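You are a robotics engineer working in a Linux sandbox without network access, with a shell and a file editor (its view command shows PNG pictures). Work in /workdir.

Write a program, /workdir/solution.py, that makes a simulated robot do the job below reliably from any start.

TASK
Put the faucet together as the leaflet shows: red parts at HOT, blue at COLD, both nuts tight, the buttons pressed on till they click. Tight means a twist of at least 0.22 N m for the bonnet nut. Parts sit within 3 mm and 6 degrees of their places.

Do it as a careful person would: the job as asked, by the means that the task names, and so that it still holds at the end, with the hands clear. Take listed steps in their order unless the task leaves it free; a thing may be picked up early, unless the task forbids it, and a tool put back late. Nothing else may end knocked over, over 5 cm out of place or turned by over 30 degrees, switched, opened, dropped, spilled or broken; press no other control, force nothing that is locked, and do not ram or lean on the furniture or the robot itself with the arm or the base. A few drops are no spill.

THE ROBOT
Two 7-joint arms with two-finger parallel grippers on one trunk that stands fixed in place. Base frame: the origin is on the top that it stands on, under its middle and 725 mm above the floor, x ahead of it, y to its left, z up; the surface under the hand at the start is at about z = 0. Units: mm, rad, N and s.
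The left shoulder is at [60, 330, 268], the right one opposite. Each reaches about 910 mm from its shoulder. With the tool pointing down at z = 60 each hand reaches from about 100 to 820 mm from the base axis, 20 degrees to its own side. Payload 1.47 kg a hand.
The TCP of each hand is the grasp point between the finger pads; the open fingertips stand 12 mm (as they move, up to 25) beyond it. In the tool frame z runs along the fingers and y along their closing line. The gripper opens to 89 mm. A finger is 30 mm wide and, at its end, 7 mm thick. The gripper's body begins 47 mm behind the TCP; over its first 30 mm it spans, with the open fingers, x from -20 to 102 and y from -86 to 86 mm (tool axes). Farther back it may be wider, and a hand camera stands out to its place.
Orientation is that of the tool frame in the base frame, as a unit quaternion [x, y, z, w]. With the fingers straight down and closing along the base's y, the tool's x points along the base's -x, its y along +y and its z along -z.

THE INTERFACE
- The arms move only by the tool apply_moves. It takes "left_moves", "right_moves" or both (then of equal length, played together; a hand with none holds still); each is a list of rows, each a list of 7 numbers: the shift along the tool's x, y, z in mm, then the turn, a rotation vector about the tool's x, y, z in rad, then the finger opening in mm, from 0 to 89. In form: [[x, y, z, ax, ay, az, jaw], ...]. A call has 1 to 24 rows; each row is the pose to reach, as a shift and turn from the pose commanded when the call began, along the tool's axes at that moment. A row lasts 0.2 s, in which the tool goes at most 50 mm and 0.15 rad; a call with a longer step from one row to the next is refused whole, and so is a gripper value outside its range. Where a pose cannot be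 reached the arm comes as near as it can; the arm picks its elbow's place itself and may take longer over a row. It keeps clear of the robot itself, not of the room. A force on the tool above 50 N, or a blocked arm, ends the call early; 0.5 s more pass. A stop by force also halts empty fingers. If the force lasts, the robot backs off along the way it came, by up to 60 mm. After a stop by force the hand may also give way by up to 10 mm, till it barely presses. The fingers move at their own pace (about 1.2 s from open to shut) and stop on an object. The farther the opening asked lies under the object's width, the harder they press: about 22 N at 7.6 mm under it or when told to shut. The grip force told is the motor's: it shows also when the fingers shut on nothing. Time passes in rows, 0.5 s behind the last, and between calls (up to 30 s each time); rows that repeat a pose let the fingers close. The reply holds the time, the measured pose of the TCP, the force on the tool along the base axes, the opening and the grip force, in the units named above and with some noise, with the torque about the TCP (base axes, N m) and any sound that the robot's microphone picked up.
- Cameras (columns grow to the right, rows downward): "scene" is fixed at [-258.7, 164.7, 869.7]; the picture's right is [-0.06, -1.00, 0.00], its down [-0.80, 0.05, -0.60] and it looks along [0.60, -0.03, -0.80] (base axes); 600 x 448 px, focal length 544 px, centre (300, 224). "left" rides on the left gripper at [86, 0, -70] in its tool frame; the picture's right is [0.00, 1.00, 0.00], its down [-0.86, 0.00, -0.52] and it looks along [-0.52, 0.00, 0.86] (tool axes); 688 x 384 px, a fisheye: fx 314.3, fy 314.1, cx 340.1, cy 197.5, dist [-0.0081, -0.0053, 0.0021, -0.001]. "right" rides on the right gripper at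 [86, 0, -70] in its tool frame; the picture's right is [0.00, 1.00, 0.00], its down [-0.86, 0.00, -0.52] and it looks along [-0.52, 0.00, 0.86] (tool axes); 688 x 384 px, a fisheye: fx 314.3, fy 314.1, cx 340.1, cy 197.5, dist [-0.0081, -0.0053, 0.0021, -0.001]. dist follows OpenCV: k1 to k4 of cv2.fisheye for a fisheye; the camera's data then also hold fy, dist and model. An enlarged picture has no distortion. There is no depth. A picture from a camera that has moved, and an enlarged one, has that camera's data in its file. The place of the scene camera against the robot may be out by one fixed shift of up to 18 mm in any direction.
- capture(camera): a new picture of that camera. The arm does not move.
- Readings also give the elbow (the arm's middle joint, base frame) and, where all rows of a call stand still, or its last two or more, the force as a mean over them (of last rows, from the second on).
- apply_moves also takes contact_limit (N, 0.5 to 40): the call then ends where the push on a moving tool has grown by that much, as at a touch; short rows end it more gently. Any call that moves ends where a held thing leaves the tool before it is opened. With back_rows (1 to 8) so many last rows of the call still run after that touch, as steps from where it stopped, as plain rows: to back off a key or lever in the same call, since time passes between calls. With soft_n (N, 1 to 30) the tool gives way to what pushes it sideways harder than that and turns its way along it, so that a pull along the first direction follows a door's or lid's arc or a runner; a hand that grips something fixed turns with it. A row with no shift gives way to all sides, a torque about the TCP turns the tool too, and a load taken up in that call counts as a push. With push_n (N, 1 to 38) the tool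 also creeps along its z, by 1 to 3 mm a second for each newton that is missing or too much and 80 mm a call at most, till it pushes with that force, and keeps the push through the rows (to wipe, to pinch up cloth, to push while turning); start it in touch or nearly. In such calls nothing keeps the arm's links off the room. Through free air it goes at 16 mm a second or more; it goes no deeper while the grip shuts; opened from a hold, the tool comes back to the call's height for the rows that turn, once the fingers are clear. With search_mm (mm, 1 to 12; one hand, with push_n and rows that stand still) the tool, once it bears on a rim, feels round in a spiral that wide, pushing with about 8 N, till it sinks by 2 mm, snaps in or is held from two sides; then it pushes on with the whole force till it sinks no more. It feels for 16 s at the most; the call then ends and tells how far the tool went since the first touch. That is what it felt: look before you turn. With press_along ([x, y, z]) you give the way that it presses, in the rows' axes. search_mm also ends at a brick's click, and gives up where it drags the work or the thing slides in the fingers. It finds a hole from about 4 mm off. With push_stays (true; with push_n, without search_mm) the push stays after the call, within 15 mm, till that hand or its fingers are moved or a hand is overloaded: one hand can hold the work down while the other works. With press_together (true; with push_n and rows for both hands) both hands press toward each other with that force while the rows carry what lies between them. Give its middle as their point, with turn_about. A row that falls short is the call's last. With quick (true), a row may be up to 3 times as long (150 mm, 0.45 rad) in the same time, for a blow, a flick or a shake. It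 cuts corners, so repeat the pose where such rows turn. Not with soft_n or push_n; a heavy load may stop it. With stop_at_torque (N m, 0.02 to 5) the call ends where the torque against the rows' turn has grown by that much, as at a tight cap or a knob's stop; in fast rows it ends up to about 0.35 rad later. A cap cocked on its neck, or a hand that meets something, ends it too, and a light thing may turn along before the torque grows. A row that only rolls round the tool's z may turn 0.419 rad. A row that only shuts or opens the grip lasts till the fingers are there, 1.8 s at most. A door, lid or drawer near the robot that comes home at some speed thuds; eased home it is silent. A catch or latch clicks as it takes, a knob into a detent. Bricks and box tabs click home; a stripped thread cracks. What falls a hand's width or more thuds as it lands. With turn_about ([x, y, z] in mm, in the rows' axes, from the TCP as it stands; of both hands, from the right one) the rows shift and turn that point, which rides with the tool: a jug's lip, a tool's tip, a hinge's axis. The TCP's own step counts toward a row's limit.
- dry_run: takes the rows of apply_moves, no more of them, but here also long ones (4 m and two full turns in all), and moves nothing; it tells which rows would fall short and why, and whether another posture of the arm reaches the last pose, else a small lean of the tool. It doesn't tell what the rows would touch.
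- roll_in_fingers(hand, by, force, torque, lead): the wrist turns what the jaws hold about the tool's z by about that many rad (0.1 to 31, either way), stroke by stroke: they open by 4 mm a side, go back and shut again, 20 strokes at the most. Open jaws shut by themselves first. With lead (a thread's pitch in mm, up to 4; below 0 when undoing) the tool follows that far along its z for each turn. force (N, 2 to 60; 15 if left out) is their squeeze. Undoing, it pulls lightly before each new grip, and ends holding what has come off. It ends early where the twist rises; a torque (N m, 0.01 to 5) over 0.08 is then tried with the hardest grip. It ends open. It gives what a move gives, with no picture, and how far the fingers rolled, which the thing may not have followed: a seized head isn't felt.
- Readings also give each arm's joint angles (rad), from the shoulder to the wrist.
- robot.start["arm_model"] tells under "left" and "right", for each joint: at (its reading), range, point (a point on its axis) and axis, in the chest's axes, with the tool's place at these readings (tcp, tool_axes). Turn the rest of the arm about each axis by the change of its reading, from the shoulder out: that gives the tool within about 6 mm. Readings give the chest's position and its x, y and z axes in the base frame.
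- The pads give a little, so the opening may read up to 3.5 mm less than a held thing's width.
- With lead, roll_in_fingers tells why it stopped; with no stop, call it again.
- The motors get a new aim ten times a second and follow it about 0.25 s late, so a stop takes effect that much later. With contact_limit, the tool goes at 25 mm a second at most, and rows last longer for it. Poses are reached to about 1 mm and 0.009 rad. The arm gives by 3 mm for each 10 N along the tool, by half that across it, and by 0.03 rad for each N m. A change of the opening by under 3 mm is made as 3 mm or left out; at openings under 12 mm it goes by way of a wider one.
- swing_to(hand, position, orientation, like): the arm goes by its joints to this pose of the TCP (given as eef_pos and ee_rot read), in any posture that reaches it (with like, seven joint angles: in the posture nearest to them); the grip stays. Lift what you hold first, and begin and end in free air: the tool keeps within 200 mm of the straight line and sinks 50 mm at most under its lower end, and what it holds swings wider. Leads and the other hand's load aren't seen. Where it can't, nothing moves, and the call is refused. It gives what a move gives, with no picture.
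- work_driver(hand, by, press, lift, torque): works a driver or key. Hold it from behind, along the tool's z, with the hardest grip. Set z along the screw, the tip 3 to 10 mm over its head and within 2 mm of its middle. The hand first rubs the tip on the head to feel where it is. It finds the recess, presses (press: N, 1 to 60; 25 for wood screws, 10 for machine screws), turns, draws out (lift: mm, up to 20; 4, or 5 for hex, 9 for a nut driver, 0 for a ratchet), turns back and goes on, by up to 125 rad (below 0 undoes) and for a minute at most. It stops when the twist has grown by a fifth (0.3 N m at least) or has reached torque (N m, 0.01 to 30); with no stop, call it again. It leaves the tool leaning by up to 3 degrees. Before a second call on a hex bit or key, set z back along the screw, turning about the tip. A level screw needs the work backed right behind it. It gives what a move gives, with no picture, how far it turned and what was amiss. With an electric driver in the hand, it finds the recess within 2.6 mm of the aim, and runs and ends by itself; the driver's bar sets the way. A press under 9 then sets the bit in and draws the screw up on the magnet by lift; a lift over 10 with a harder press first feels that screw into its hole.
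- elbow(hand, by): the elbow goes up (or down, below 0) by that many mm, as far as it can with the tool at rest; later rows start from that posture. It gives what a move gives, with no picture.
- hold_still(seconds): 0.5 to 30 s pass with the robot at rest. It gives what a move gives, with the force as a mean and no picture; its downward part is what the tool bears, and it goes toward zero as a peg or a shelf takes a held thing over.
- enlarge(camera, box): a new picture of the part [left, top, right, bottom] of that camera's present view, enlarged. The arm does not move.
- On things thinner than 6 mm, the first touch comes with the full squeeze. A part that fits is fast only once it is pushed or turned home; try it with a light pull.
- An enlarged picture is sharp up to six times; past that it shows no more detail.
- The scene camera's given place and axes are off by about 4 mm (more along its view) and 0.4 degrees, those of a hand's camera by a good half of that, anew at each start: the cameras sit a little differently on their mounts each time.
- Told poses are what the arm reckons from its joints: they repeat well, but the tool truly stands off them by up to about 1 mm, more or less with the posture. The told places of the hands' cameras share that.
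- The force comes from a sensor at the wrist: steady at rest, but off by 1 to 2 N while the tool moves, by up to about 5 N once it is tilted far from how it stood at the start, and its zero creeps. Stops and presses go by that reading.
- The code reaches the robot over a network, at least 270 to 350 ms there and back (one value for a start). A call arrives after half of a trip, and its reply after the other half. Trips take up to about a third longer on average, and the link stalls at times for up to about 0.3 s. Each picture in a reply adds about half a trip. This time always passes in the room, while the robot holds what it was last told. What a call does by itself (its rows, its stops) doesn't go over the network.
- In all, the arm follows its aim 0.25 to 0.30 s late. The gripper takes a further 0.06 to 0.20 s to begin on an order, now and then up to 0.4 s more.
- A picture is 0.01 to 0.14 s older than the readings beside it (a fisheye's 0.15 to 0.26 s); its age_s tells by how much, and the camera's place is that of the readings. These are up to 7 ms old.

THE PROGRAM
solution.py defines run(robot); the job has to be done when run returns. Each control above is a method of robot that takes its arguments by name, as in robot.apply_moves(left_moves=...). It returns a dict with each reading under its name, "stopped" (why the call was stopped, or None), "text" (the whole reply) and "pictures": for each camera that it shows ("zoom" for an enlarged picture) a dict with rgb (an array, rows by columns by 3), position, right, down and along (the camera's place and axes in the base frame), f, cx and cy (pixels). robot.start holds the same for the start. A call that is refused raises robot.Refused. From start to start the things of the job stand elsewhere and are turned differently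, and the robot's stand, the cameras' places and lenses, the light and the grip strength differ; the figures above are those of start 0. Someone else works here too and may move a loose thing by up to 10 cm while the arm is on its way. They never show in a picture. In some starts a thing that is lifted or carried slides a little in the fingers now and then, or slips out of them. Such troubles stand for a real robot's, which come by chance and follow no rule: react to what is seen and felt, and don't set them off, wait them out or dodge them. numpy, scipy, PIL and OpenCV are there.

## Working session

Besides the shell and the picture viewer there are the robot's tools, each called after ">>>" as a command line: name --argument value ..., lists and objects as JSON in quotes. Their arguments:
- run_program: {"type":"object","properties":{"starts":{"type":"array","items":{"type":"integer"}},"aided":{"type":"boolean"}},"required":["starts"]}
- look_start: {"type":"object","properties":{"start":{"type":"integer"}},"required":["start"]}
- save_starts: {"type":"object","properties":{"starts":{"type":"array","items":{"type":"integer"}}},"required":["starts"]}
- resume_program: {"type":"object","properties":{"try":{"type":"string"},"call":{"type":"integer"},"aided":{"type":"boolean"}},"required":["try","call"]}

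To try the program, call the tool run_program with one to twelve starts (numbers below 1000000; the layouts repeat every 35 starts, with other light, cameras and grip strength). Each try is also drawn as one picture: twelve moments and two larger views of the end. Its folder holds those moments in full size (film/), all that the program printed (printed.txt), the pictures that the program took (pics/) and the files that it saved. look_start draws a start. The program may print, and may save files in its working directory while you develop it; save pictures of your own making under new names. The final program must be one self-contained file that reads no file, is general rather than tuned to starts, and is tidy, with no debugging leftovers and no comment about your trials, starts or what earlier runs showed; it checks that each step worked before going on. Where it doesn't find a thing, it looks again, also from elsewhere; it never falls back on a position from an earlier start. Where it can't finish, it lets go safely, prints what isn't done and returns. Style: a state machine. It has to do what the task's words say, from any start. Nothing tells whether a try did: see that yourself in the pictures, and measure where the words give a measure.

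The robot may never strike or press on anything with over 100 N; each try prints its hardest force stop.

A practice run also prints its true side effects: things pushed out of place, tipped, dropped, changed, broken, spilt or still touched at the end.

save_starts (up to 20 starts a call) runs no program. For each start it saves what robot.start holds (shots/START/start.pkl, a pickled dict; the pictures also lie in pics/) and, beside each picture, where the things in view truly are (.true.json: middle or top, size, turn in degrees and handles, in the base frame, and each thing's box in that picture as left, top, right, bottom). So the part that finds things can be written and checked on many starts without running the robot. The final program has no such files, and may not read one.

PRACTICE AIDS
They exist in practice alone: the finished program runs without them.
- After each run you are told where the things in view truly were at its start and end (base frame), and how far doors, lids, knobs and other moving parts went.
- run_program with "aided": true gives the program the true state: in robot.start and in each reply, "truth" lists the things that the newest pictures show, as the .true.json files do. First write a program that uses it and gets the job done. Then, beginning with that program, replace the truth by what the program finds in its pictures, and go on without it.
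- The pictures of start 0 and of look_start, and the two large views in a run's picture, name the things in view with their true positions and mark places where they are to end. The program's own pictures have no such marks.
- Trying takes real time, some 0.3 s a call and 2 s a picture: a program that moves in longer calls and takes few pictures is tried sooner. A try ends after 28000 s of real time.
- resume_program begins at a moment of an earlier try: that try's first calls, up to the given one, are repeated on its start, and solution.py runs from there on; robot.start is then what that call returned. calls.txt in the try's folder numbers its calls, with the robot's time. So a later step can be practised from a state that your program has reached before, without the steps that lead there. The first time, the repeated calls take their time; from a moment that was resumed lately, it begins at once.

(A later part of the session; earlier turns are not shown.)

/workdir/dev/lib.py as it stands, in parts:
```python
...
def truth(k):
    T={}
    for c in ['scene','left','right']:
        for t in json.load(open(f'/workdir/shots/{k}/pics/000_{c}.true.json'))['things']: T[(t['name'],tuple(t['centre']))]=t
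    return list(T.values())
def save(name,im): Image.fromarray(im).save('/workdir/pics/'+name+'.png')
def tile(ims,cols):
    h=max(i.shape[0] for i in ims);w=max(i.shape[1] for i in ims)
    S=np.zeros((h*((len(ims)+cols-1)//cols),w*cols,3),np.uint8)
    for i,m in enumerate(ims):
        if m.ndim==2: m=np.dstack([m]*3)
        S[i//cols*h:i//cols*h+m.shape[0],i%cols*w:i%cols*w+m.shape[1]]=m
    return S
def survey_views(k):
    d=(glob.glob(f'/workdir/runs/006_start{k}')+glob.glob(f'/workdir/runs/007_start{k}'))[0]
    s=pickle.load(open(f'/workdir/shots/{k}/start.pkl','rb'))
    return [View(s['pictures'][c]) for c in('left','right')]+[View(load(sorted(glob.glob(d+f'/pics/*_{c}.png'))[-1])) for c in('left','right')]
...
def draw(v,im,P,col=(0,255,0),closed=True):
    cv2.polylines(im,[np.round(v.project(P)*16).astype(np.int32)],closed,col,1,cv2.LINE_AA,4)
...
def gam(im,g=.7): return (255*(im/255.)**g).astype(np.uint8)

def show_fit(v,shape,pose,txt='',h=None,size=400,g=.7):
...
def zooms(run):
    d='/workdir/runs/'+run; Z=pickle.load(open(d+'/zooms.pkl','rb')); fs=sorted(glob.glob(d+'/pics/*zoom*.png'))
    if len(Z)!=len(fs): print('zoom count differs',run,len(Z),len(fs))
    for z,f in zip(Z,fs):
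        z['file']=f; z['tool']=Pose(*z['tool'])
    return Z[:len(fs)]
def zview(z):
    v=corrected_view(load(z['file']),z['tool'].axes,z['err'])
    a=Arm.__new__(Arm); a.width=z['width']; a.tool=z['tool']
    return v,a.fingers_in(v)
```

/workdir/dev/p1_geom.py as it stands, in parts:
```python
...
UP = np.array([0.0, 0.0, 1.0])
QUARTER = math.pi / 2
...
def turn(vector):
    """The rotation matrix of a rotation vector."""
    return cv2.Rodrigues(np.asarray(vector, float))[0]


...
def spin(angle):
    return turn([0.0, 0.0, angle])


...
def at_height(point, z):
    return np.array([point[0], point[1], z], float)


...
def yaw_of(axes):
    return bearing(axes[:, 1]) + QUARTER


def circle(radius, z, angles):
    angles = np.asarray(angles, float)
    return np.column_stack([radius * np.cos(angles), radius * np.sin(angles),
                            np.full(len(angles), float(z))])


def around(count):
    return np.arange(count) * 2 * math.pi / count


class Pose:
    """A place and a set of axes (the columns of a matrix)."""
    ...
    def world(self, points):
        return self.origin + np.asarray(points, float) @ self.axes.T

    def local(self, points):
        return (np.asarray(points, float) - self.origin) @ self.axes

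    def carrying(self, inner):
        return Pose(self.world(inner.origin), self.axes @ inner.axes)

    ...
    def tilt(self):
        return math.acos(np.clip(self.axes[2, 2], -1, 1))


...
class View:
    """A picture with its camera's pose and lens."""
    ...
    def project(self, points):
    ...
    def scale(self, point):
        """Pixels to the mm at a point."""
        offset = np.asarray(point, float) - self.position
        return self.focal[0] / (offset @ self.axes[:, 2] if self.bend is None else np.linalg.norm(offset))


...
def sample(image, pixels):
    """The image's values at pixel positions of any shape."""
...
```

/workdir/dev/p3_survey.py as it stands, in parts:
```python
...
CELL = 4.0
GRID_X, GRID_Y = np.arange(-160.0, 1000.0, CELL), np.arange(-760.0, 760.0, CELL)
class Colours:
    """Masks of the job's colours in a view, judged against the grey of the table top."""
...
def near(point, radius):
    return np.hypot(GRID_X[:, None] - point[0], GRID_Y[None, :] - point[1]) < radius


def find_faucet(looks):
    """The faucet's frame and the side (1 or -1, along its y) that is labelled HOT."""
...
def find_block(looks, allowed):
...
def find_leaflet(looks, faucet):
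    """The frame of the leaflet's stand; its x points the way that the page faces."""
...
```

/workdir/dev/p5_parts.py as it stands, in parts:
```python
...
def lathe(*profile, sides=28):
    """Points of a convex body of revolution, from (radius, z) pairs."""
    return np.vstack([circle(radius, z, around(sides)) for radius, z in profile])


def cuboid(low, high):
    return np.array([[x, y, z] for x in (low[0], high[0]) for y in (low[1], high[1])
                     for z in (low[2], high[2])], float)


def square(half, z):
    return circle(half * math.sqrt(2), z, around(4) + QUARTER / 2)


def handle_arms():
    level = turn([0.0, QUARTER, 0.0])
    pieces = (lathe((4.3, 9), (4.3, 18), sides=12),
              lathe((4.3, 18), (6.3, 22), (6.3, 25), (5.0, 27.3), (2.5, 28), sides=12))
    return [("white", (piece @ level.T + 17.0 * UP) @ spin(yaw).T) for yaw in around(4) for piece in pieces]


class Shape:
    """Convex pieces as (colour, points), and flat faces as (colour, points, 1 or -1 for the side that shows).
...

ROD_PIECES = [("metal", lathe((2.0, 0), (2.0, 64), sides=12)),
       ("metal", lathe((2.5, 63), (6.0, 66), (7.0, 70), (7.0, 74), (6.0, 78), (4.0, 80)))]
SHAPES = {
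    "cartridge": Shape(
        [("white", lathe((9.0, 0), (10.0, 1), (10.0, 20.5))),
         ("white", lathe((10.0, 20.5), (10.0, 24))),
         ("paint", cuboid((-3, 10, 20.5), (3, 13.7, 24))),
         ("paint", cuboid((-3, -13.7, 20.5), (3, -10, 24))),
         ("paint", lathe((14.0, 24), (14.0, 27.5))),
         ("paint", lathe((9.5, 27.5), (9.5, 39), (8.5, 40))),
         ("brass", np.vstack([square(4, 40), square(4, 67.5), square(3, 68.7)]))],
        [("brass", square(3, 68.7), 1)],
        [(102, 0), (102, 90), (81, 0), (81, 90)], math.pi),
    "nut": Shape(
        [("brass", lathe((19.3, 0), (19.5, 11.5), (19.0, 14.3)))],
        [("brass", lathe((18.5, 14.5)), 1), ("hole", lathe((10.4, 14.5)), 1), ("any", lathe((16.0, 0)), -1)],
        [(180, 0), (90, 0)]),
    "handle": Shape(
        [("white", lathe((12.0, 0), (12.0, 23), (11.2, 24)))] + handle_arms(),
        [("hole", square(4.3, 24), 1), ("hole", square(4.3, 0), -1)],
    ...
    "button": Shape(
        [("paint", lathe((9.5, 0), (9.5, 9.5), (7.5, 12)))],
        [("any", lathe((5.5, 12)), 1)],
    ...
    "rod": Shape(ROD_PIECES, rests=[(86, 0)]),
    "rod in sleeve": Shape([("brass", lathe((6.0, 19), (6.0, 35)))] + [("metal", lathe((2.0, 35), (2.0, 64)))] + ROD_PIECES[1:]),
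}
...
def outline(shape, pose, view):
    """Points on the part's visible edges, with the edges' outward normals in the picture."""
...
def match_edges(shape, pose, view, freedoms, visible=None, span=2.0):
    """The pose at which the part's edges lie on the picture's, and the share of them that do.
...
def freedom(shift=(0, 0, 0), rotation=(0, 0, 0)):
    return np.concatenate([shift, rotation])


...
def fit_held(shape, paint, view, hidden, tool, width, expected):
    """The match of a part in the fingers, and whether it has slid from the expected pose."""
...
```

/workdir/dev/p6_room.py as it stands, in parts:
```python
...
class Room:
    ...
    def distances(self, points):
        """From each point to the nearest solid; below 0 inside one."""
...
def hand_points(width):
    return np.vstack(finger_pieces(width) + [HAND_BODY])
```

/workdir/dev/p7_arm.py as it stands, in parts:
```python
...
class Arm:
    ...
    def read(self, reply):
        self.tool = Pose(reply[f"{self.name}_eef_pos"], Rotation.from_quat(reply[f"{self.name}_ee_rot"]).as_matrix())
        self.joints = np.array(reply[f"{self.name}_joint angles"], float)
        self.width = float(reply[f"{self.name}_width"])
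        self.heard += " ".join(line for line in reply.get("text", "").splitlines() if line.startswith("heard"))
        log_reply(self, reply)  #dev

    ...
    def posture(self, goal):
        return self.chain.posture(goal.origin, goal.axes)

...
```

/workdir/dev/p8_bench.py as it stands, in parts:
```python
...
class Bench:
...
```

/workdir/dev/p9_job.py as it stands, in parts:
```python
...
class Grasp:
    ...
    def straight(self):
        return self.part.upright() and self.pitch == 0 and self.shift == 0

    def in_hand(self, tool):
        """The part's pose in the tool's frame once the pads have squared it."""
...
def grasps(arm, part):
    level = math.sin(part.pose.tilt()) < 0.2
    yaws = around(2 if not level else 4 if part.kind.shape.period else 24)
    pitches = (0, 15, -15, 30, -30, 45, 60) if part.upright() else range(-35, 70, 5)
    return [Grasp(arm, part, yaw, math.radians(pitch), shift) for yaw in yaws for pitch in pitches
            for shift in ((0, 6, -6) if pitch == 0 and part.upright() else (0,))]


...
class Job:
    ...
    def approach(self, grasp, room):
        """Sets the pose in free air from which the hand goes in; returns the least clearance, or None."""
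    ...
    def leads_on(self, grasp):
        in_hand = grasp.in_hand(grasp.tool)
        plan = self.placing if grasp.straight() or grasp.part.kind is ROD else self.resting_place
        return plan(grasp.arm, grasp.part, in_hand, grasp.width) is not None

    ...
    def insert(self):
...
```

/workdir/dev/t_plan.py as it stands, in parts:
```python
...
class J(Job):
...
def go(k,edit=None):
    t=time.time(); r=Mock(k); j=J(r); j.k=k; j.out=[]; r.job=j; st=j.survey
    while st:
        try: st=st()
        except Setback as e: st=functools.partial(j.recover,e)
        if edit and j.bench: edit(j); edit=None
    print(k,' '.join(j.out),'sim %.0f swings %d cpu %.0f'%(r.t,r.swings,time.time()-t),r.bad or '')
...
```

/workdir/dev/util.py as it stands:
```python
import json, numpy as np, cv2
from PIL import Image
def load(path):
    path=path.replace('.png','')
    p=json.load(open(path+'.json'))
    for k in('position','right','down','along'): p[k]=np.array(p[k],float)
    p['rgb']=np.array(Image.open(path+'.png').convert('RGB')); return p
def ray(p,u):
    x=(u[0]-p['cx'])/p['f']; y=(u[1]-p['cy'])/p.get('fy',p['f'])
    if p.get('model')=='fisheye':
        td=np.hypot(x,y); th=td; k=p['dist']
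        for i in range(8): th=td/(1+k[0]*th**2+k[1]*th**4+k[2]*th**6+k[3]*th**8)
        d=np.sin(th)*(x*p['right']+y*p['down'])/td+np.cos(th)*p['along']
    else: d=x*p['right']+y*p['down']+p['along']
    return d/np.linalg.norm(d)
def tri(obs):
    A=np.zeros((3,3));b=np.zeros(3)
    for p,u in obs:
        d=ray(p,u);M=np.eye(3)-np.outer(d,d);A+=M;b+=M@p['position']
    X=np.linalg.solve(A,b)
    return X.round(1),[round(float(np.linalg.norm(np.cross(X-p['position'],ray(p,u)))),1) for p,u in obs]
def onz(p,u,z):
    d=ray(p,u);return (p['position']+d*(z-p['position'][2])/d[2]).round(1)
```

View /workdir/pics/a.png

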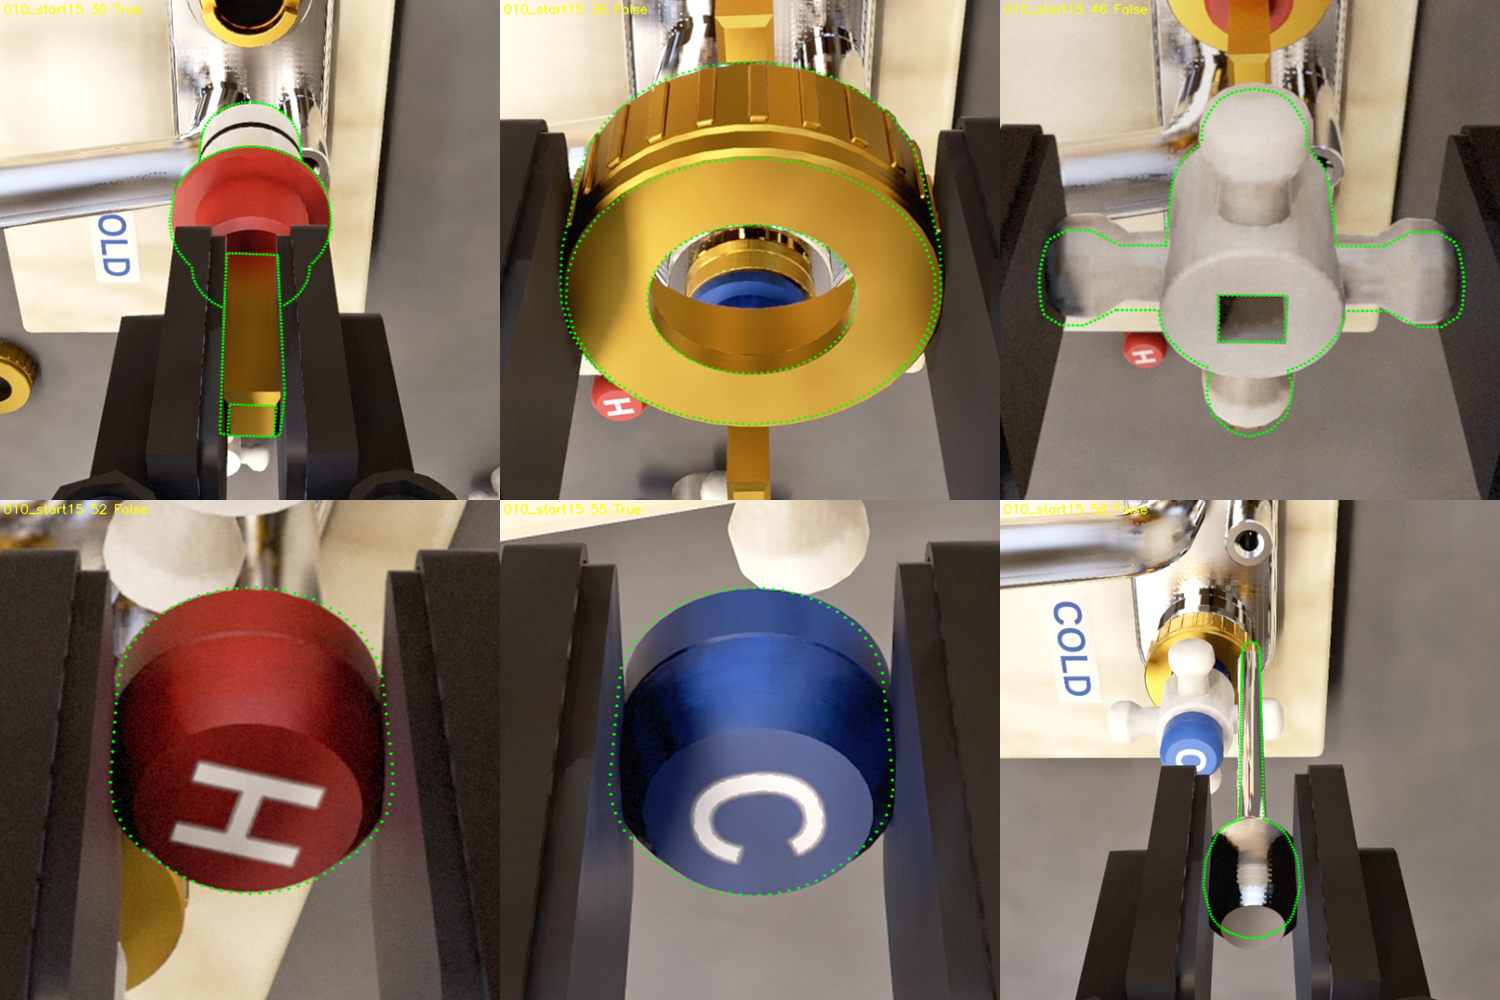

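```bash
cd /workdir/dev; cat > t_dims.py <<'E'
from lib import *
import re
def data(name,runs):
    out=[]
    for run in runs:
        L=open(f'/workdir/runs/{run}/log.txt').read().split('\n'); Z={z['n']:z for z in zooms(run)}; cur=None
        for l in L:
            m=re.match(r'\s*[\d.]+ zoom (\d+)',l)
            if m: cur=Z.get(int(m.group(1))); continue
            m=re.match(r'\s*[\d.]+ locate (?:red |blue )?(\w+) \[\[\s*(\S+)\s+(\S+)\s+(\S+)\s*\] tilt (\d+) yaw (\S+) sup (\S+) fill (\S+)',l)
            if m and cur and m.group(1)==name and cur['tool'].origin[2]<220 and m.group(5)=='0' and float(m.group(7))>.55:
                v,h=zview(cur); out.append((v,h,Pose([float(m.group(i)) for i in (2,3,4)],spin(math.radians(float(m.group(6))))),None))
        for z in Z.values():
            if z['held'] and z['held'][0]==name:
                v,h=zview(z); pose=z['tool'].carrying(Pose(*z['held'][2:]))
                m,slid=fit_held(SHAPES[name],z['held'][1],v,h,z['tool'],z['width'],pose)
                if abs((m.pose.origin-pose.origin)[2])<3.5 and m.pose.tilt()<.06: out.append((v,h,pose,z))
    return out
def score(shape,item,keep=False):
    v,h,pose,z=item[:4]
    vis=(lambda P:sample(h,v.project(P))==0) if z is None else (lambda P:(np.abs(z['tool'].local(P)[:,1])<z['width']/2-.5)|(sample(h,v.project(P))==0))
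    free=[freedom((2,0,0)),freedom((0,2,0)),freedom((0,0,.7)),freedom(rotation=(0,0,.1*bool(shape.period)))]
    pose,s=match_edges(shape,pose,v,free,vis,1.5)
    P,N=outline(shape,pose,v); k=vis(P); P,N=P[k],N[k]
    im=np.log(cv2.GaussianBlur(v.rgb.astype(np.float32),(0,0),1.2)+14); st=np.arange(-1.2,1.21,.1); sc=v.scale(pose.world(shape.middle))
    pr=sample(im,v.project(P)[:,None]+N[:,None]*st[:,None]*sc); sl=np.minimum(np.linalg.norm(pr[:,4:]-pr[:,:-4],axis=2),.5)
    return np.mean((sl*np.exp(-.5*(st[2:-2]/.25)**2)).max(1)),pose
def arms(p):
    level=turn([0,QUARTER,0]); pieces=(lathe((p['ra'],9),(p['ra'],p['l0']),sides=12),lathe((p['ra'],p['l0']),(p['rb'],p['l1']),(p['rb'],p['l2']),(p['rc'],p['l3']),sides=16))
    return [("white",(q@level.T+p['za']*UP)@spin(y).T) for y in around(4) for q in pieces]
MODELS={
 'handle':(dict(r0=12,r1=12,z1=23,rt=11.2,za=15,ra=4.3,rb=6.3,l0=18,l1=22,l2=25,rc=4,l3=28,hs=4.3),lambda p:Shape([("white",lathe((p['r0'],0),(p['r1'],p['z1']),(p['rt'],24)))]+arms(p),[("hole",square(p['hs'],24),1)],[],QUARTER)),
 'button':(dict(r0=9.5,z1=6,r1=9.5,z2=9.5,r2=8.8,rt=7.2,h=12),lambda p:Shape([("paint",lathe((p['r0'],0),(p['r1'],p['z1']),(p['r2'],p['z2']),(p['rt'],p['h'])))])),
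 'nut':(dict(r0=19.3,r1=19.5,z1=11.5,r2=19,rt=18.5,h=14.3,rh=10.4),lambda p:Shape([("brass",lathe((p['r0'],0),(p['r1'],p['z1']),(p['r2'],p['h']-.2)))],[("brass",lathe((p['rt'],p['h'])),1),("hole",lathe((p['rh'],p['h'])),1)])),
 'rod':(dict(r=2,z0=63,r1=6,z1=66,r2=7,z2=70,z3=74,r4=6,z4=78,rt=4.5,h=80),lambda p:Shape([("metal",lathe((p['r'],0),(p['r'],64),sides=12)),("metal",lathe((2.5,p['z0']),(p['r1'],p['z1']),(p['r2'],p['z2']),(p['r2'],p['z3']),(p['r4'],p['z4']),(p['rt'],p['h'])))])),
 'cartridge':(dict(rb=10,z0=1,rf=14,zf0=24,zf1=27.5,rc=9.5,zc=39,s=4,zs=67.5,h=68.7),lambda p:Shape([("white",lathe((p['rb']-1,0),(p['rb'],p['z0']),(p['rb'],20.5))),("white",lathe((p['rb'],20.5),(p['rb'],24))),("paint",cuboid((-3,10,20.5),(3,13.7,24))),("paint",cuboid((-3,-13.7,20.5),(3,-10,24))),("paint",lathe((p['rf'],p['zf0']),(p['rf'],p['zf1']))),("paint",lathe((p['rc'],27.5),(p['rc'],p['zc']),(p['rc']-1,p['zc']+1))),("brass",np.vstack([square(p['s'],40),square(p['s'],p['zs']),square(p['s']-1,p['h'])]))],[("brass",square(p['s']-1,p['h']),1)],[],math.pi)),
}
if __name__=='__main__':
  name=sys.argv[1]; D=data(name,sys.argv[2:]); p,make=MODELS[name]; print(name,len(D))
  def total(p,update=False):
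    sh=make(p); R=[score(sh,d) for d in D]
    if update:
        for i,(s,pose) in enumerate(R): D[i]=(*D[i][:2],Pose(at_height(pose.origin,D[i][2].origin[2]),pose.axes),D[i][3])
    return np.mean([r[0] for r in R])
  best=total(p,True); print(best)
  for step in (.6,.3,.15):
    for k in p:
        for sgn in (1,-1):
            moved=False
            for _ in range(4):
                q=dict(p); q[k]=p[k]+sgn*step*(2 if k[0] in 'zl' else 1); s=total(q)
                if s>best+1e-4: best,p,moved=s,q,True
                else: break
            if moved: break
    best=total(p,True); print(round(best,4),{k:round(v,2) for k,v in p.items()},flush=True)
  sh=make(p); save('dims_'+name,tile([show_fit(d[0],sh,score(sh,d)[1],size=400) for d in D[::max(1,len(D)//4)][:4]],4))
E
R="010_start15 010_start14 010_start17"; export OMP_NUM_THREADS=1
(for n in handle rod; do timeout 500 python3 t_dims.py $n $R; done > /tmp/a.txt 2>&1 &) ; for n in button nut cartridge; do timeout 250 python3 t_dims.py $n $R; done; cat /tmp/a.txt
```

```text
button 8
0.45624763689255654
0.4919 {'r0': 9.5, 'z1': 9.6, 'r1': 9.5, 'z2': 9.5, 'r2': 8.8, 'rt': 7.2, 'h': 12}
0.4921 {'r0': 9.5, 'z1': 9.6, 'r1': 9.5, 'z2': 9.5, 'r2': 8.8, 'rt': 7.5, 'h': 12}
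0.4919 {'r0': 9.5, 'z1': 9.6, 'r1': 9.5, 'z2': 9.5, 'r2': 8.8, 'rt': 7.5, 'h': 12}
nut 11
0.4564489065269359
0.475 {'r0': 19.3, 'r1': 18.9, 'z1': 11.5, 'r2': 19, 'rt': 19.1, 'h': 14.9, 'rh': 10.4}
0.4763 {'r0': 19.3, 'r1': 18.9, 'z1': 11.5, 'r2': 19, 'rt': 19.1, 'h': 14.9, 'rh': 10.7}
0.4771 {'r0': 19.45, 'r1': 18.9, 'z1': 11.5, 'r2': 19, 'rt': 19.25, 'h': 14.9, 'rh': 10.7}
cartridge 12
0.430683811013733
0.4382 {'rb': 10, 'z0': 1, 'rf': 14, 'zf0': 24, 'zf1': 25.1, 'rc': 9.5, 'zc': 39, 's': 4, 'zs': 66.3, 'h': 68.7}
0.44 {'rb': 10, 'z0': 1.6, 'rf': 14, 'zf0': 24, 'zf1': 25.7, 'rc': 9.5, 'zc': 38.4, 's': 4, 'zs': 66.3, 'h': 69.0}
0.4459 {'rb': 10, 'z0': 1.6, 'rf': 13.85, 'zf0': 23.7, 'zf1': 26.6, 'rc': 9.65, 'zc': 38.4, 's': 3.85, 'zs': 66.3, 'h': 69.15}
handle 8
0.3576613366847665
0.4435 {'r0': 12, 'r1': 12, 'z1': 23, 'rt': 11.2, 'za': 15, 'ra': 4.9, 'rb': 6.9, 'l0': 16.8, 'l1': 20.8, 'l2': 25, 'rc': 3.4, 'l3': 28, 'hs': 4.3}
0.4458 {'r0': 12, 'r1': 12, 'z1': 23.6, 'rt': 11.2, 'za': 15, 'ra': 4.9, 'rb': 6.9, 'l0': 17.4, 'l1': 20.8, 'l2': 25, 'rc': 3.4, 'l3': 28, 'hs': 4.3}
0.4488 {'r0': 12, 'r1': 11.85, 'z1': 23.6, 'rt': 11.2, 'za': 15, 'ra': 4.75, 'rb': 6.9, 'l0': 17.1, 'l1': 20.8, 'l2': 25.3, 'rc': 3.4, 'l3': 28, 'hs': 4.3}
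rod 4
0.27945085359264177
0.3084 {'r': 2, 'z0': 64.2, 'r1': 7.2, 'z1': 66, 'r2': 6.4, 'z2': 70, 'z3': 77.6, 'r4': 6, 'z4': 78, 'rt': 5.1, 'h': 80}
0.3229 {'r': 2.3, 'z0': 64.2, 'r1': 6.9, 'z1': 65.4, 'r2': 6.7, 'z2': 70, 'z3': 77.6, 'r4': 6, 'z4': 78, 'rt': 5.1, 'h': 80}
0.3266 {'r': 2.15, 'z0': 64.2, 'r1': 6.6, 'z1': 65.1, 'r2': 6.7, 'z2': 70, 'z3': 77.3, 'r4': 6, 'z4': 78, 'rt': 4.95, 'h': 80}
```

```bash
cd /workdir/dev; python3 - <<'E'
from lib import *
ims=[np.array(Image.open(f'/workdir/pics/dims_{n}.png')) for n in ('handle','rod','button','cartridge')]
save('a',np.vstack(ims))
for t in truth(15): print(t['name'],t.get('size'))
E
```

```text
red cartridge [28.0, 28.0, 69.0]
cross handle [56.0, 56.0, 24.0]
blue cartridge [28.0, 28.0, 69.0]
cross handle [56.0, 56.0, 24.0]
pop-up rod [14.0, 14.0, 80.0]
bonnet nut [38.0, 38.0, 14.0]
red index button [19.0, 19.0, 12.0]
bonnet nut [38.0, 38.0, 14.0]
blue index button [19.0, 19.0, 12.0]
leaflet [420.0, 193.0, 265.0]
drilled block [140.0, 110.0, 40.0]
```

View /workdir/pics/a.png

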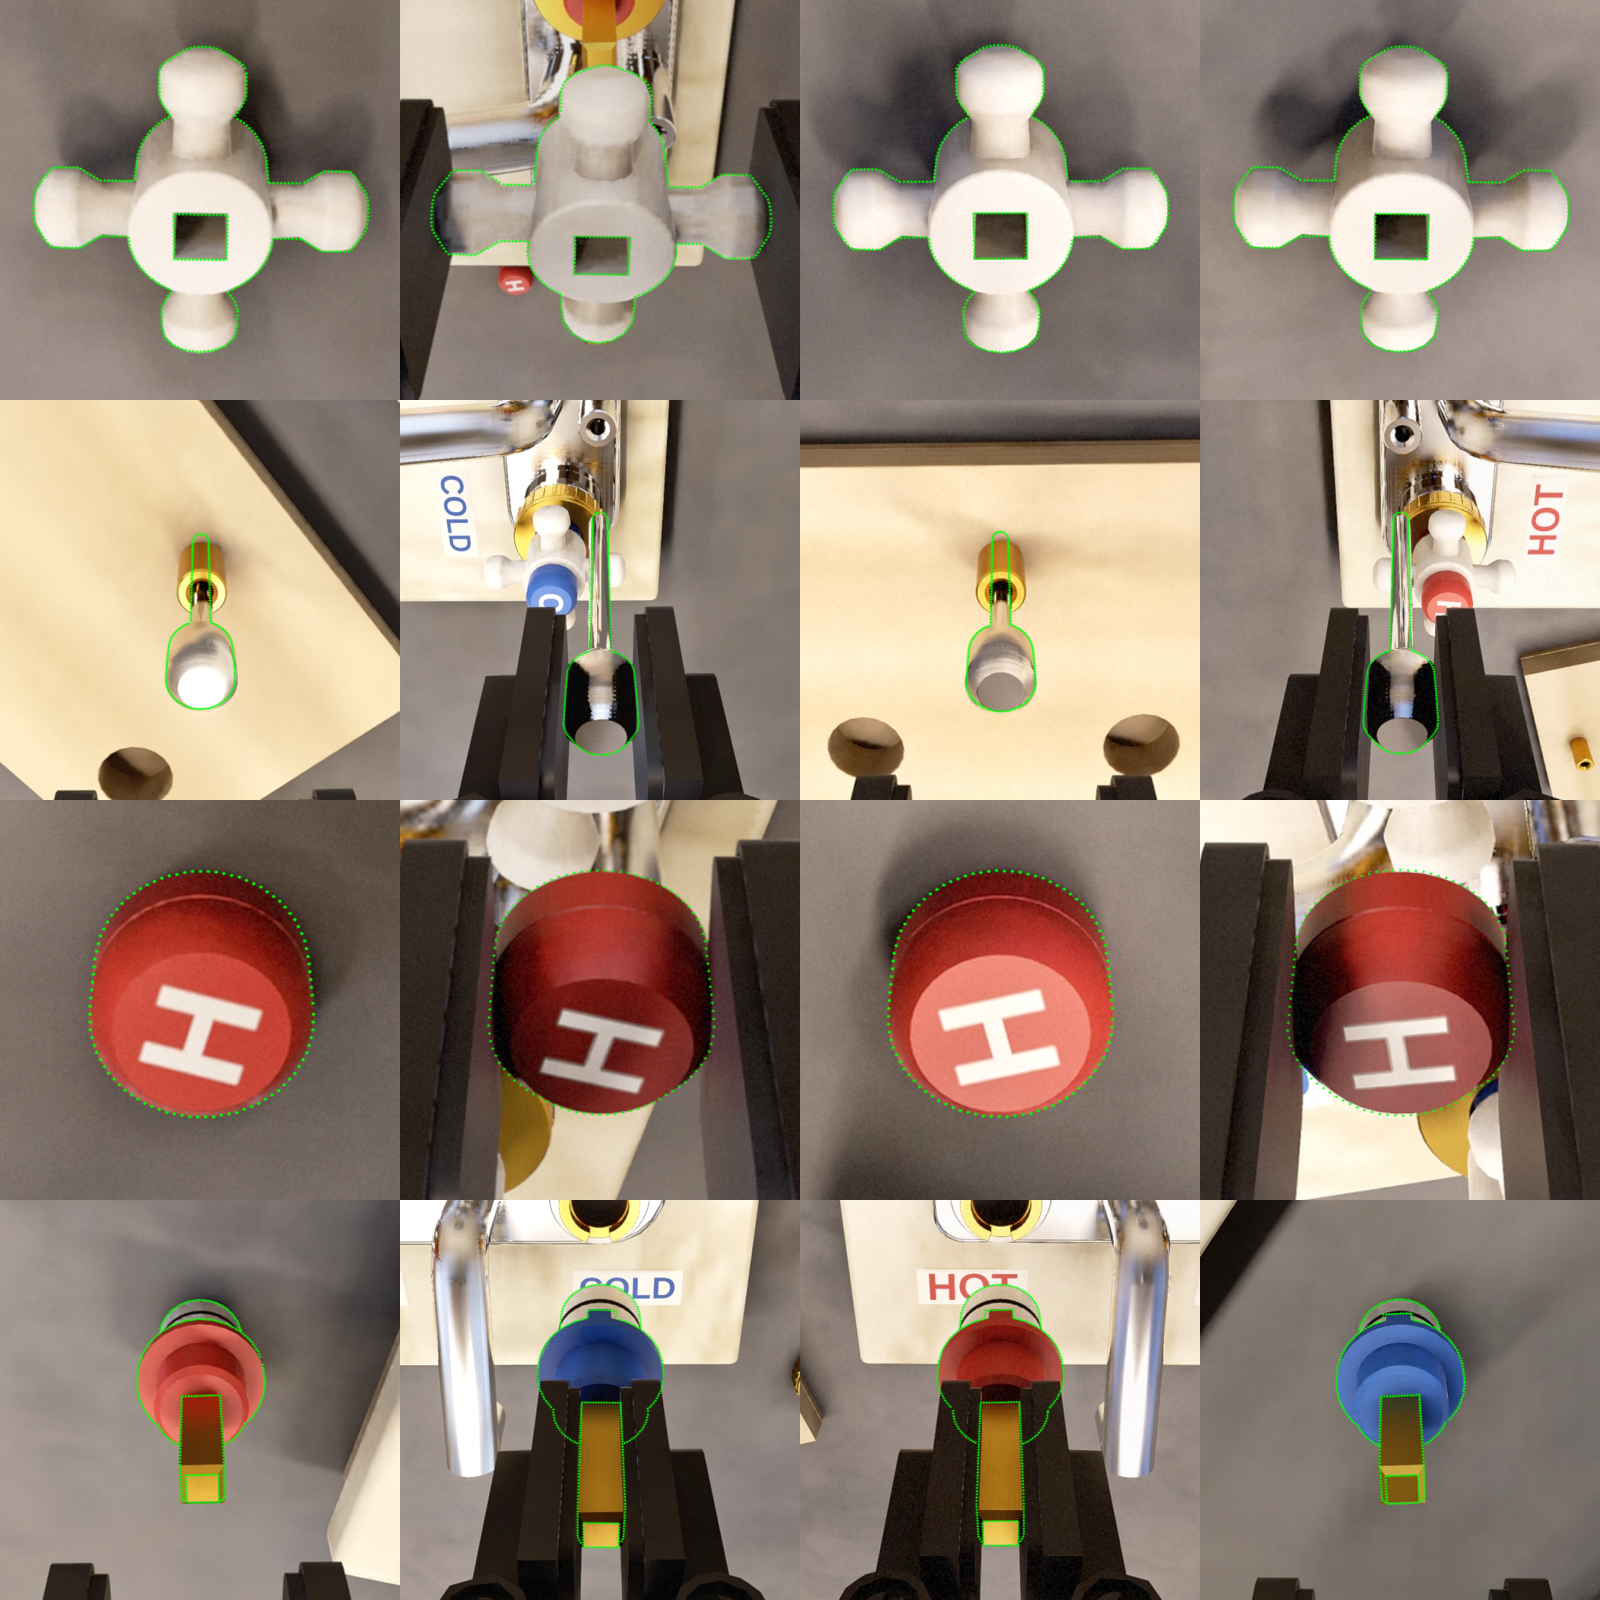

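```bash
cd /workdir/dev; python3 - <<'E'
s=open('p5_parts.py').read()
s=s.replace('''    pieces = (lathe((4.3, 9), (4.3, 18), sides=12),
              lathe((4.3, 18), (6.3, 22), (6.3, 25), (5.0, 27.3), (2.5, 28), sides=12))
    return [("white", (piece @ level.T + 17.0 * UP)''','''    pieces = (lathe((4.8, 9), (4.8, 17), sides=12), lathe((4.8, 17), (6.9, 21), (6.9, 25.2), (3.4, 28), sides=12))
    return [("white", (piece @ level.T + 15.0 * UP)''')
s=s.replace('''lathe((2.0, 0), (2.0, 64), sides=12)),
       ("metal", lathe((2.5, 63), (6.0, 66), (7.0, 70), (7.0, 74), (6.0, 78), (4.0, 80)))]''','''lathe((2.1, 0), (2.1, 62), sides=12)),
              ("metal", lathe((2.1, 62), (6.3, 68), (6.9, 72), (6.9, 77), (4.9, 80)))]''')
s=s.replace('lathe((2.0, 35), (2.0, 64))','lathe((2.1, 35), (2.1, 62))')
s=s.replace('lathe((14.0, 24), (14.0, 27.5))','lathe((13.9, 24), (13.9, 26.8))').replace('lathe((9.5, 27.5), (9.5, 39), (8.5, 40))','lathe((9.6, 26.8), (9.6, 38.5), (8.6, 39.5))')
s=s.replace('square(4, 40), square(4, 67.5), square(3, 68.7)','square(4, 39.5), square(4, 66.5), square(3, 69)').replace('[("brass", square(3, 68.7), 1)]','[("brass", square(3, 69), 1)]')
s=s.replace('lathe((9.0, 0), (10.0, 1), (10.0, 20.5))','lathe((9.0, 0), (10.0, 1.5), (10.0, 20.5))')
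s=s.replace('lathe((19.3, 0), (19.5, 11.5), (19.0, 14.3))','lathe((19.3, 0), (19.2, 11.5), (19.0, 14.3))').replace('lathe((18.5, 14.5)), 1), ("hole", lathe((10.4, 14.5))','lathe((18.7, 14.4)), 1), ("hole", lathe((10.5, 14.4))')
s=s.replace('lathe((12.0, 0), (12.0, 23), (11.2, 24))','lathe((12.0, 0), (11.9, 23.5), (11.3, 24))')
s=s.replace('lathe((9.5, 0), (9.5, 9.5), (7.5, 12))','lathe((9.5, 0), (9.5, 5), (9.1, 9.8), (7.3, 12))')
open('p5_parts.py','w').write(s)
E
cat > t_strange.py <<'E'
from lib import *
ims=[]
for k in map(int,sys.argv[1:]):
    looks=[Colours(v) for v in survey_views(k)]
    F,hot=find_faucet(looks); Lf=find_leaflet(looks,F); B=find_block(looks,near(F.origin,600)&~near(F.world([25,0,0]),120))
    b=Bench(F,Lf,B,looks)
    im=np.zeros(b.bare.shape+(3,),np.uint8); im[b.bare]=(90,90,90); im[b.strange]=(255,0,0)
    for t in truth(k):
        cv2.circle(im,(int((t['centre'][1]-GRID_Y[0])/CELL),int((t['centre'][0]-GRID_X[0])/CELL)),2,(0,255,0),-1)
    for c in ([-329,493,0],[-299,-500,0]):
        p=F.world(c); cv2.circle(im,(int((p[1]-GRID_Y[0])/CELL),int((p[0]-GRID_X[0])/CELL)),7,(255,255,0),1)
    ims.append(np.ascontiguousarray(im[::-1,::-1])); cv2.putText(ims[-1],str(k),(3,15),0,.5,(255,255,255))
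save('a',tile(ims,4))
E
timeout 250 python3 t_strange.py 0 2 4 6 7 9 12 13 14 15 16 18
```

```text
(no output)
```

View /workdir/pics/a.png

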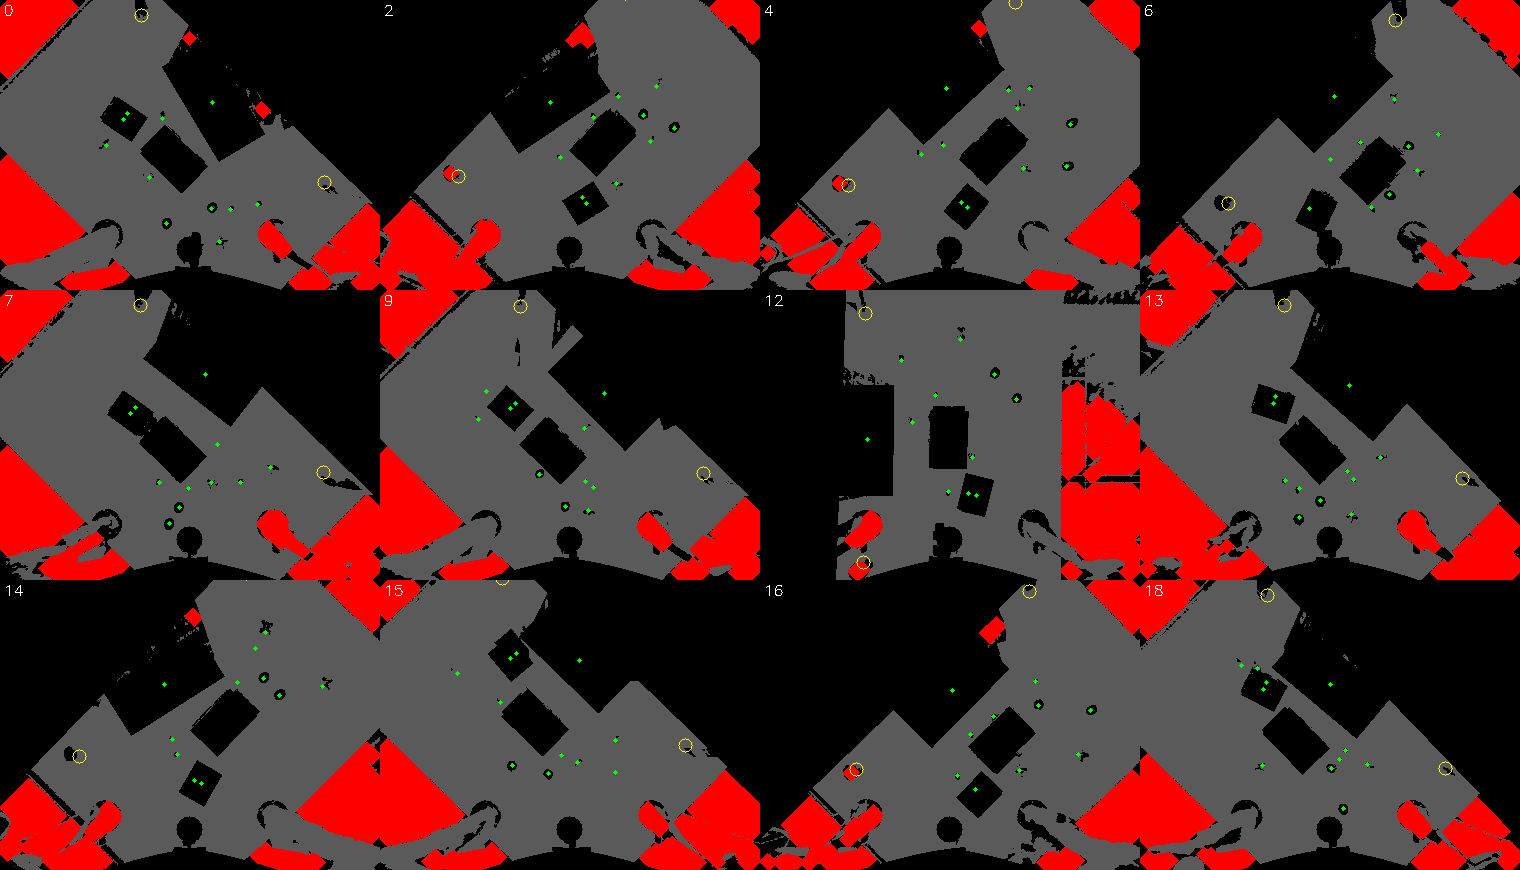

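```bash
cd /workdir/dev; cat > /tmp/d2.py <<'E'
import sys; k=int(sys.argv[1]); sys.argv=['x']; sys.path.insert(0,'/workdir/dev')
from t_plan import *
ob=J.best_grasp; n=[0]
def bg(s,parts):
    g=ob(s,parts)
    if s.step.setbacks>=1:
        for part in parts:
          print(s.step,part,part.pose.origin,part.pose.tilt(),'in faucet',s.bench.faucet.local(part.pose.origin))
          for arm in s.arms:
            room=s.room(arm,part); R=[]
            for g in grasps(arm,part):
              if g.pitch==0 and g.shift==0:
                a=s.approach(g,room); R.append((round(float(room.distances(g.tool.world(hand_points(round(g.opening)))).min()),1),round(math.degrees(yaw_of(g.tool.axes))),arm.posture(g.tool) is not None,a and round(float(a),1),a and s.leads_on(g),g.straight()))
            print(arm.name,arm.parked,arm.tool.origin,sorted(R,key=lambda r:-r[0])[:4])
            ih=g.in_hand(g.tool)
        raise SystemExit
    return g
J.best_grasp=bg
go(k)
E
timeout 100 python3 /tmp/d2.py 18; timeout 100 python3 /tmp/d2.py 19;  timeout 100 python3 /tmp/d.py 0 | cut -c1-220 | head -20
```

```text
nut at COLD nut [ 100. -140.    0.] 0.0 in faucet [  4.8  373.49   0.  ]
left False [ 101.8  -141.52   98.17] [(57.5, -40, True, None, None, True), (53.5, -55, True, None, None, True), (52.0, -25, True, None, None, True), (49.5, 50, True, None, None, True)]
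right True [ 322.83 -207.44  400.  ] [(57.5, -40, False, None, None, True), (53.5, -55, False, None, None, True), (52.0, -25, False, None, None, True), (49.5, 50, False, None, None, True)]
handle at COLD handle [ 100. -140.    0.] 0.0 in faucet [ 62.29 327.06   0.  ]
left False [ 101.29 -141.08   95.65] [(56.5, -40, True, None, None, True), (46.4, 50, True, None, None, True), (26.0, 230, True, None, None, True), (11.4, 140, True, None, None, True)]
right True [ 345.59 -279.64  400.  ] [(56.5, -40, False, None, None, True), (46.4, 50, False, None, None, True), (26.0, 230, False, None, None, True), (11.4, 140, False, None, None, True)]
from [  14.56 -125.94   91.87] [ 2.25 -0.58  0.    3.01 -0.58  1.    2.34] to [139.46 136.8   88.12] 80.35195468390184 [ 1.4   0.11  0.    2.65  0.   -0.14 -0.  ]
[array([139., 137.,  88.])] [-19]
[array([139., 137., 200.]), array([139., 137.,  88.])] [-18, 39]
[array([  15., -126.,  200.]), array([139., 137.,  88.])] [25, -19]
[array([  15., -126.,  200.]), array([139., 137., 200.]), array([139., 137.,  88.])] [25, -18, 39]
[array([139., 137., 250.]), array([139., 137.,  88.])] [-19, 38]
[array([  15., -126.,  250.]), array([139., 137.,  88.])] [23, -19]
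[array([  15., -126.,  250.]), array([139., 137., 250.]), array([139., 137.,  88.])] [23, -19, 38]
[array([139., 137., 330.]), array([139., 137.,  88.])] [-19, 36]
[array([  15., -126.,  330.]), array([139., 137.,  88.])] [24, -25]
[array([  15., -126.,  330.]), array([139., 137., 330.]), array([139., 137.,  88.])] [24, -19, 36]
[array([139., 137., 420.]), array([139., 137.,  88.])] [-18, 12]
[array([  15., -126.,  420.]), array([139., 137.,  88.])] [15, -45]
[array([  15., -126.,  420.]), array([139., 137., 420.]), array([139., 137.,  88.])] [15, -19, 12]
[array([139., 137., 500.]), array([139., 137.,  88.])] [-19, 2]
[array([  15., -126.,  500.]), array([139., 137.,  88.])] [1, -66]
[array([  15., -126.,  500.]), array([139., 137., 500.]), array([139., 137.,  88.])] [1, -19, 2]
[array([  15., -126.,  400.]), array([ 80.,  69., 400.]), array([139., 137., 400.]), array([139., 137.,  88.])] [18, -29, -1, 16]
[array([  15., -126.,  500.]), array([ 78.,  20., 500.]), array([139., 137., 500.]), array([139., 137.,  88.])] [1, -19, -6, 2]
```

```bash
cd /workdir/dev; cat > /tmp/post.py <<'E'
import sys; sys.path.insert(0,'/workdir/dev')
from lib import *
V=survey_views(15)
s=pickle.load(open('/workdir/shots/15/start.pkl','rb')); V=[View(s['pictures']['scene'])]+V[2:]+[View(pickle.load(open('/workdir/shots/0/start.pkl','rb'))['pictures']['scene'])]
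ims=[]
for v in V:
    im=gam(v.rgb,.6).copy(); draw(v,im,np.linspace([0,0,0],[0,0,700],40),closed=False); ims.append(cv2.resize(im,None,fx=1.15,fy=1.15))
save('a',tile(ims,2))
E
timeout 100 python3 /tmp/post.py
```

```text
(no output)
```

View /workdir/pics/a.png

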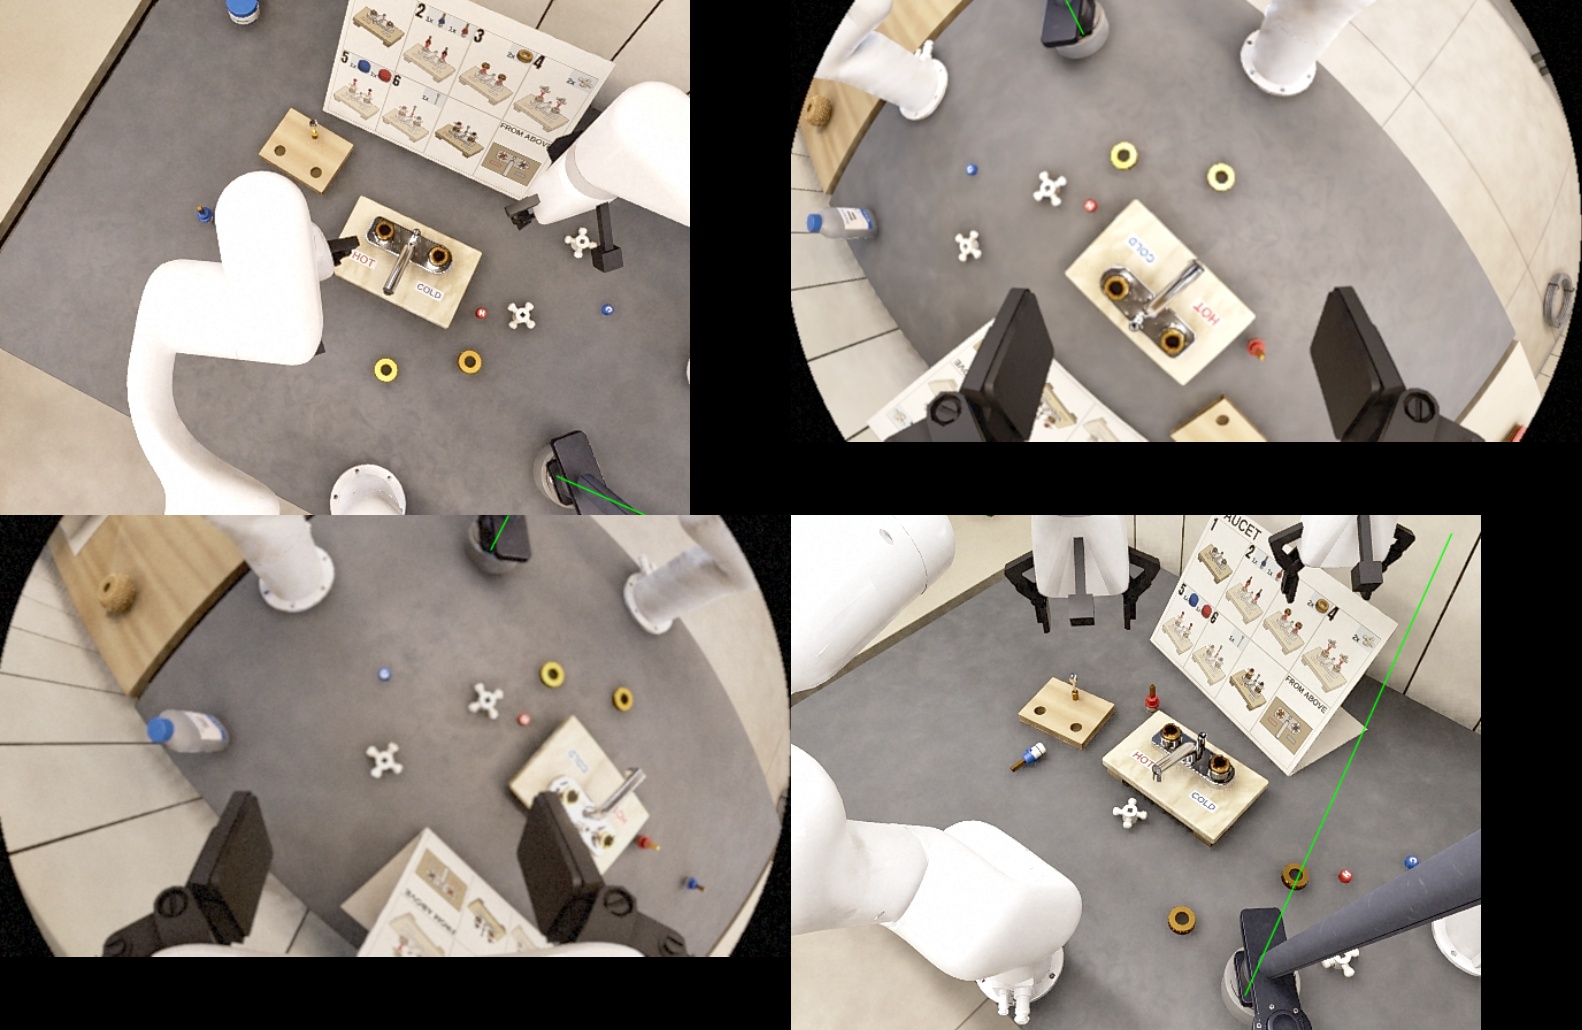

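```bash
cd /workdir/dev; cat > /tmp/post.py <<'E'
import sys; sys.path.insert(0,'/workdir/dev')
from lib import *
ims=[]
for k in range(12):
    v=View(pickle.load(open(f'/workdir/shots/{k}/start.pkl','rb'))['pictures']['scene']); print(k,v.position)
    im=gam(v.rgb,.6).copy(); draw(v,im,np.linspace([0,0,0],[0,0,500],40),closed=False)
    draw(v,im,np.linspace([0,0,100],[-250,0,700],40),(255,0,0),closed=False); ims.append(cv2.resize(im,None,fx=.66,fy=.66,interpolation=cv2.INTER_AREA))
save('a',tile(ims,4))
E
timeout 100 python3 /tmp/post.py
```

```text
0 [-258.7  164.7  869.7]
1 [ 298.3  324.1 1050.6]
2 [  98.1 -176.9  990.7]
3 [ 120.  -266.1 1108.7]
4 [ 269.4 -522.3 1338.8]
5 [  77.1 -159.1  989.2]
6 [ 279.3 -951.4  646.5]
7 [-303.4 -267.7  826.7]
8 [  77.7  208.  1091.1]
9 [  92.   223.7 1004.3]
10 [ 181.4 -732.  1306.3]
11 [ -97.    40.7 1057.8]
```

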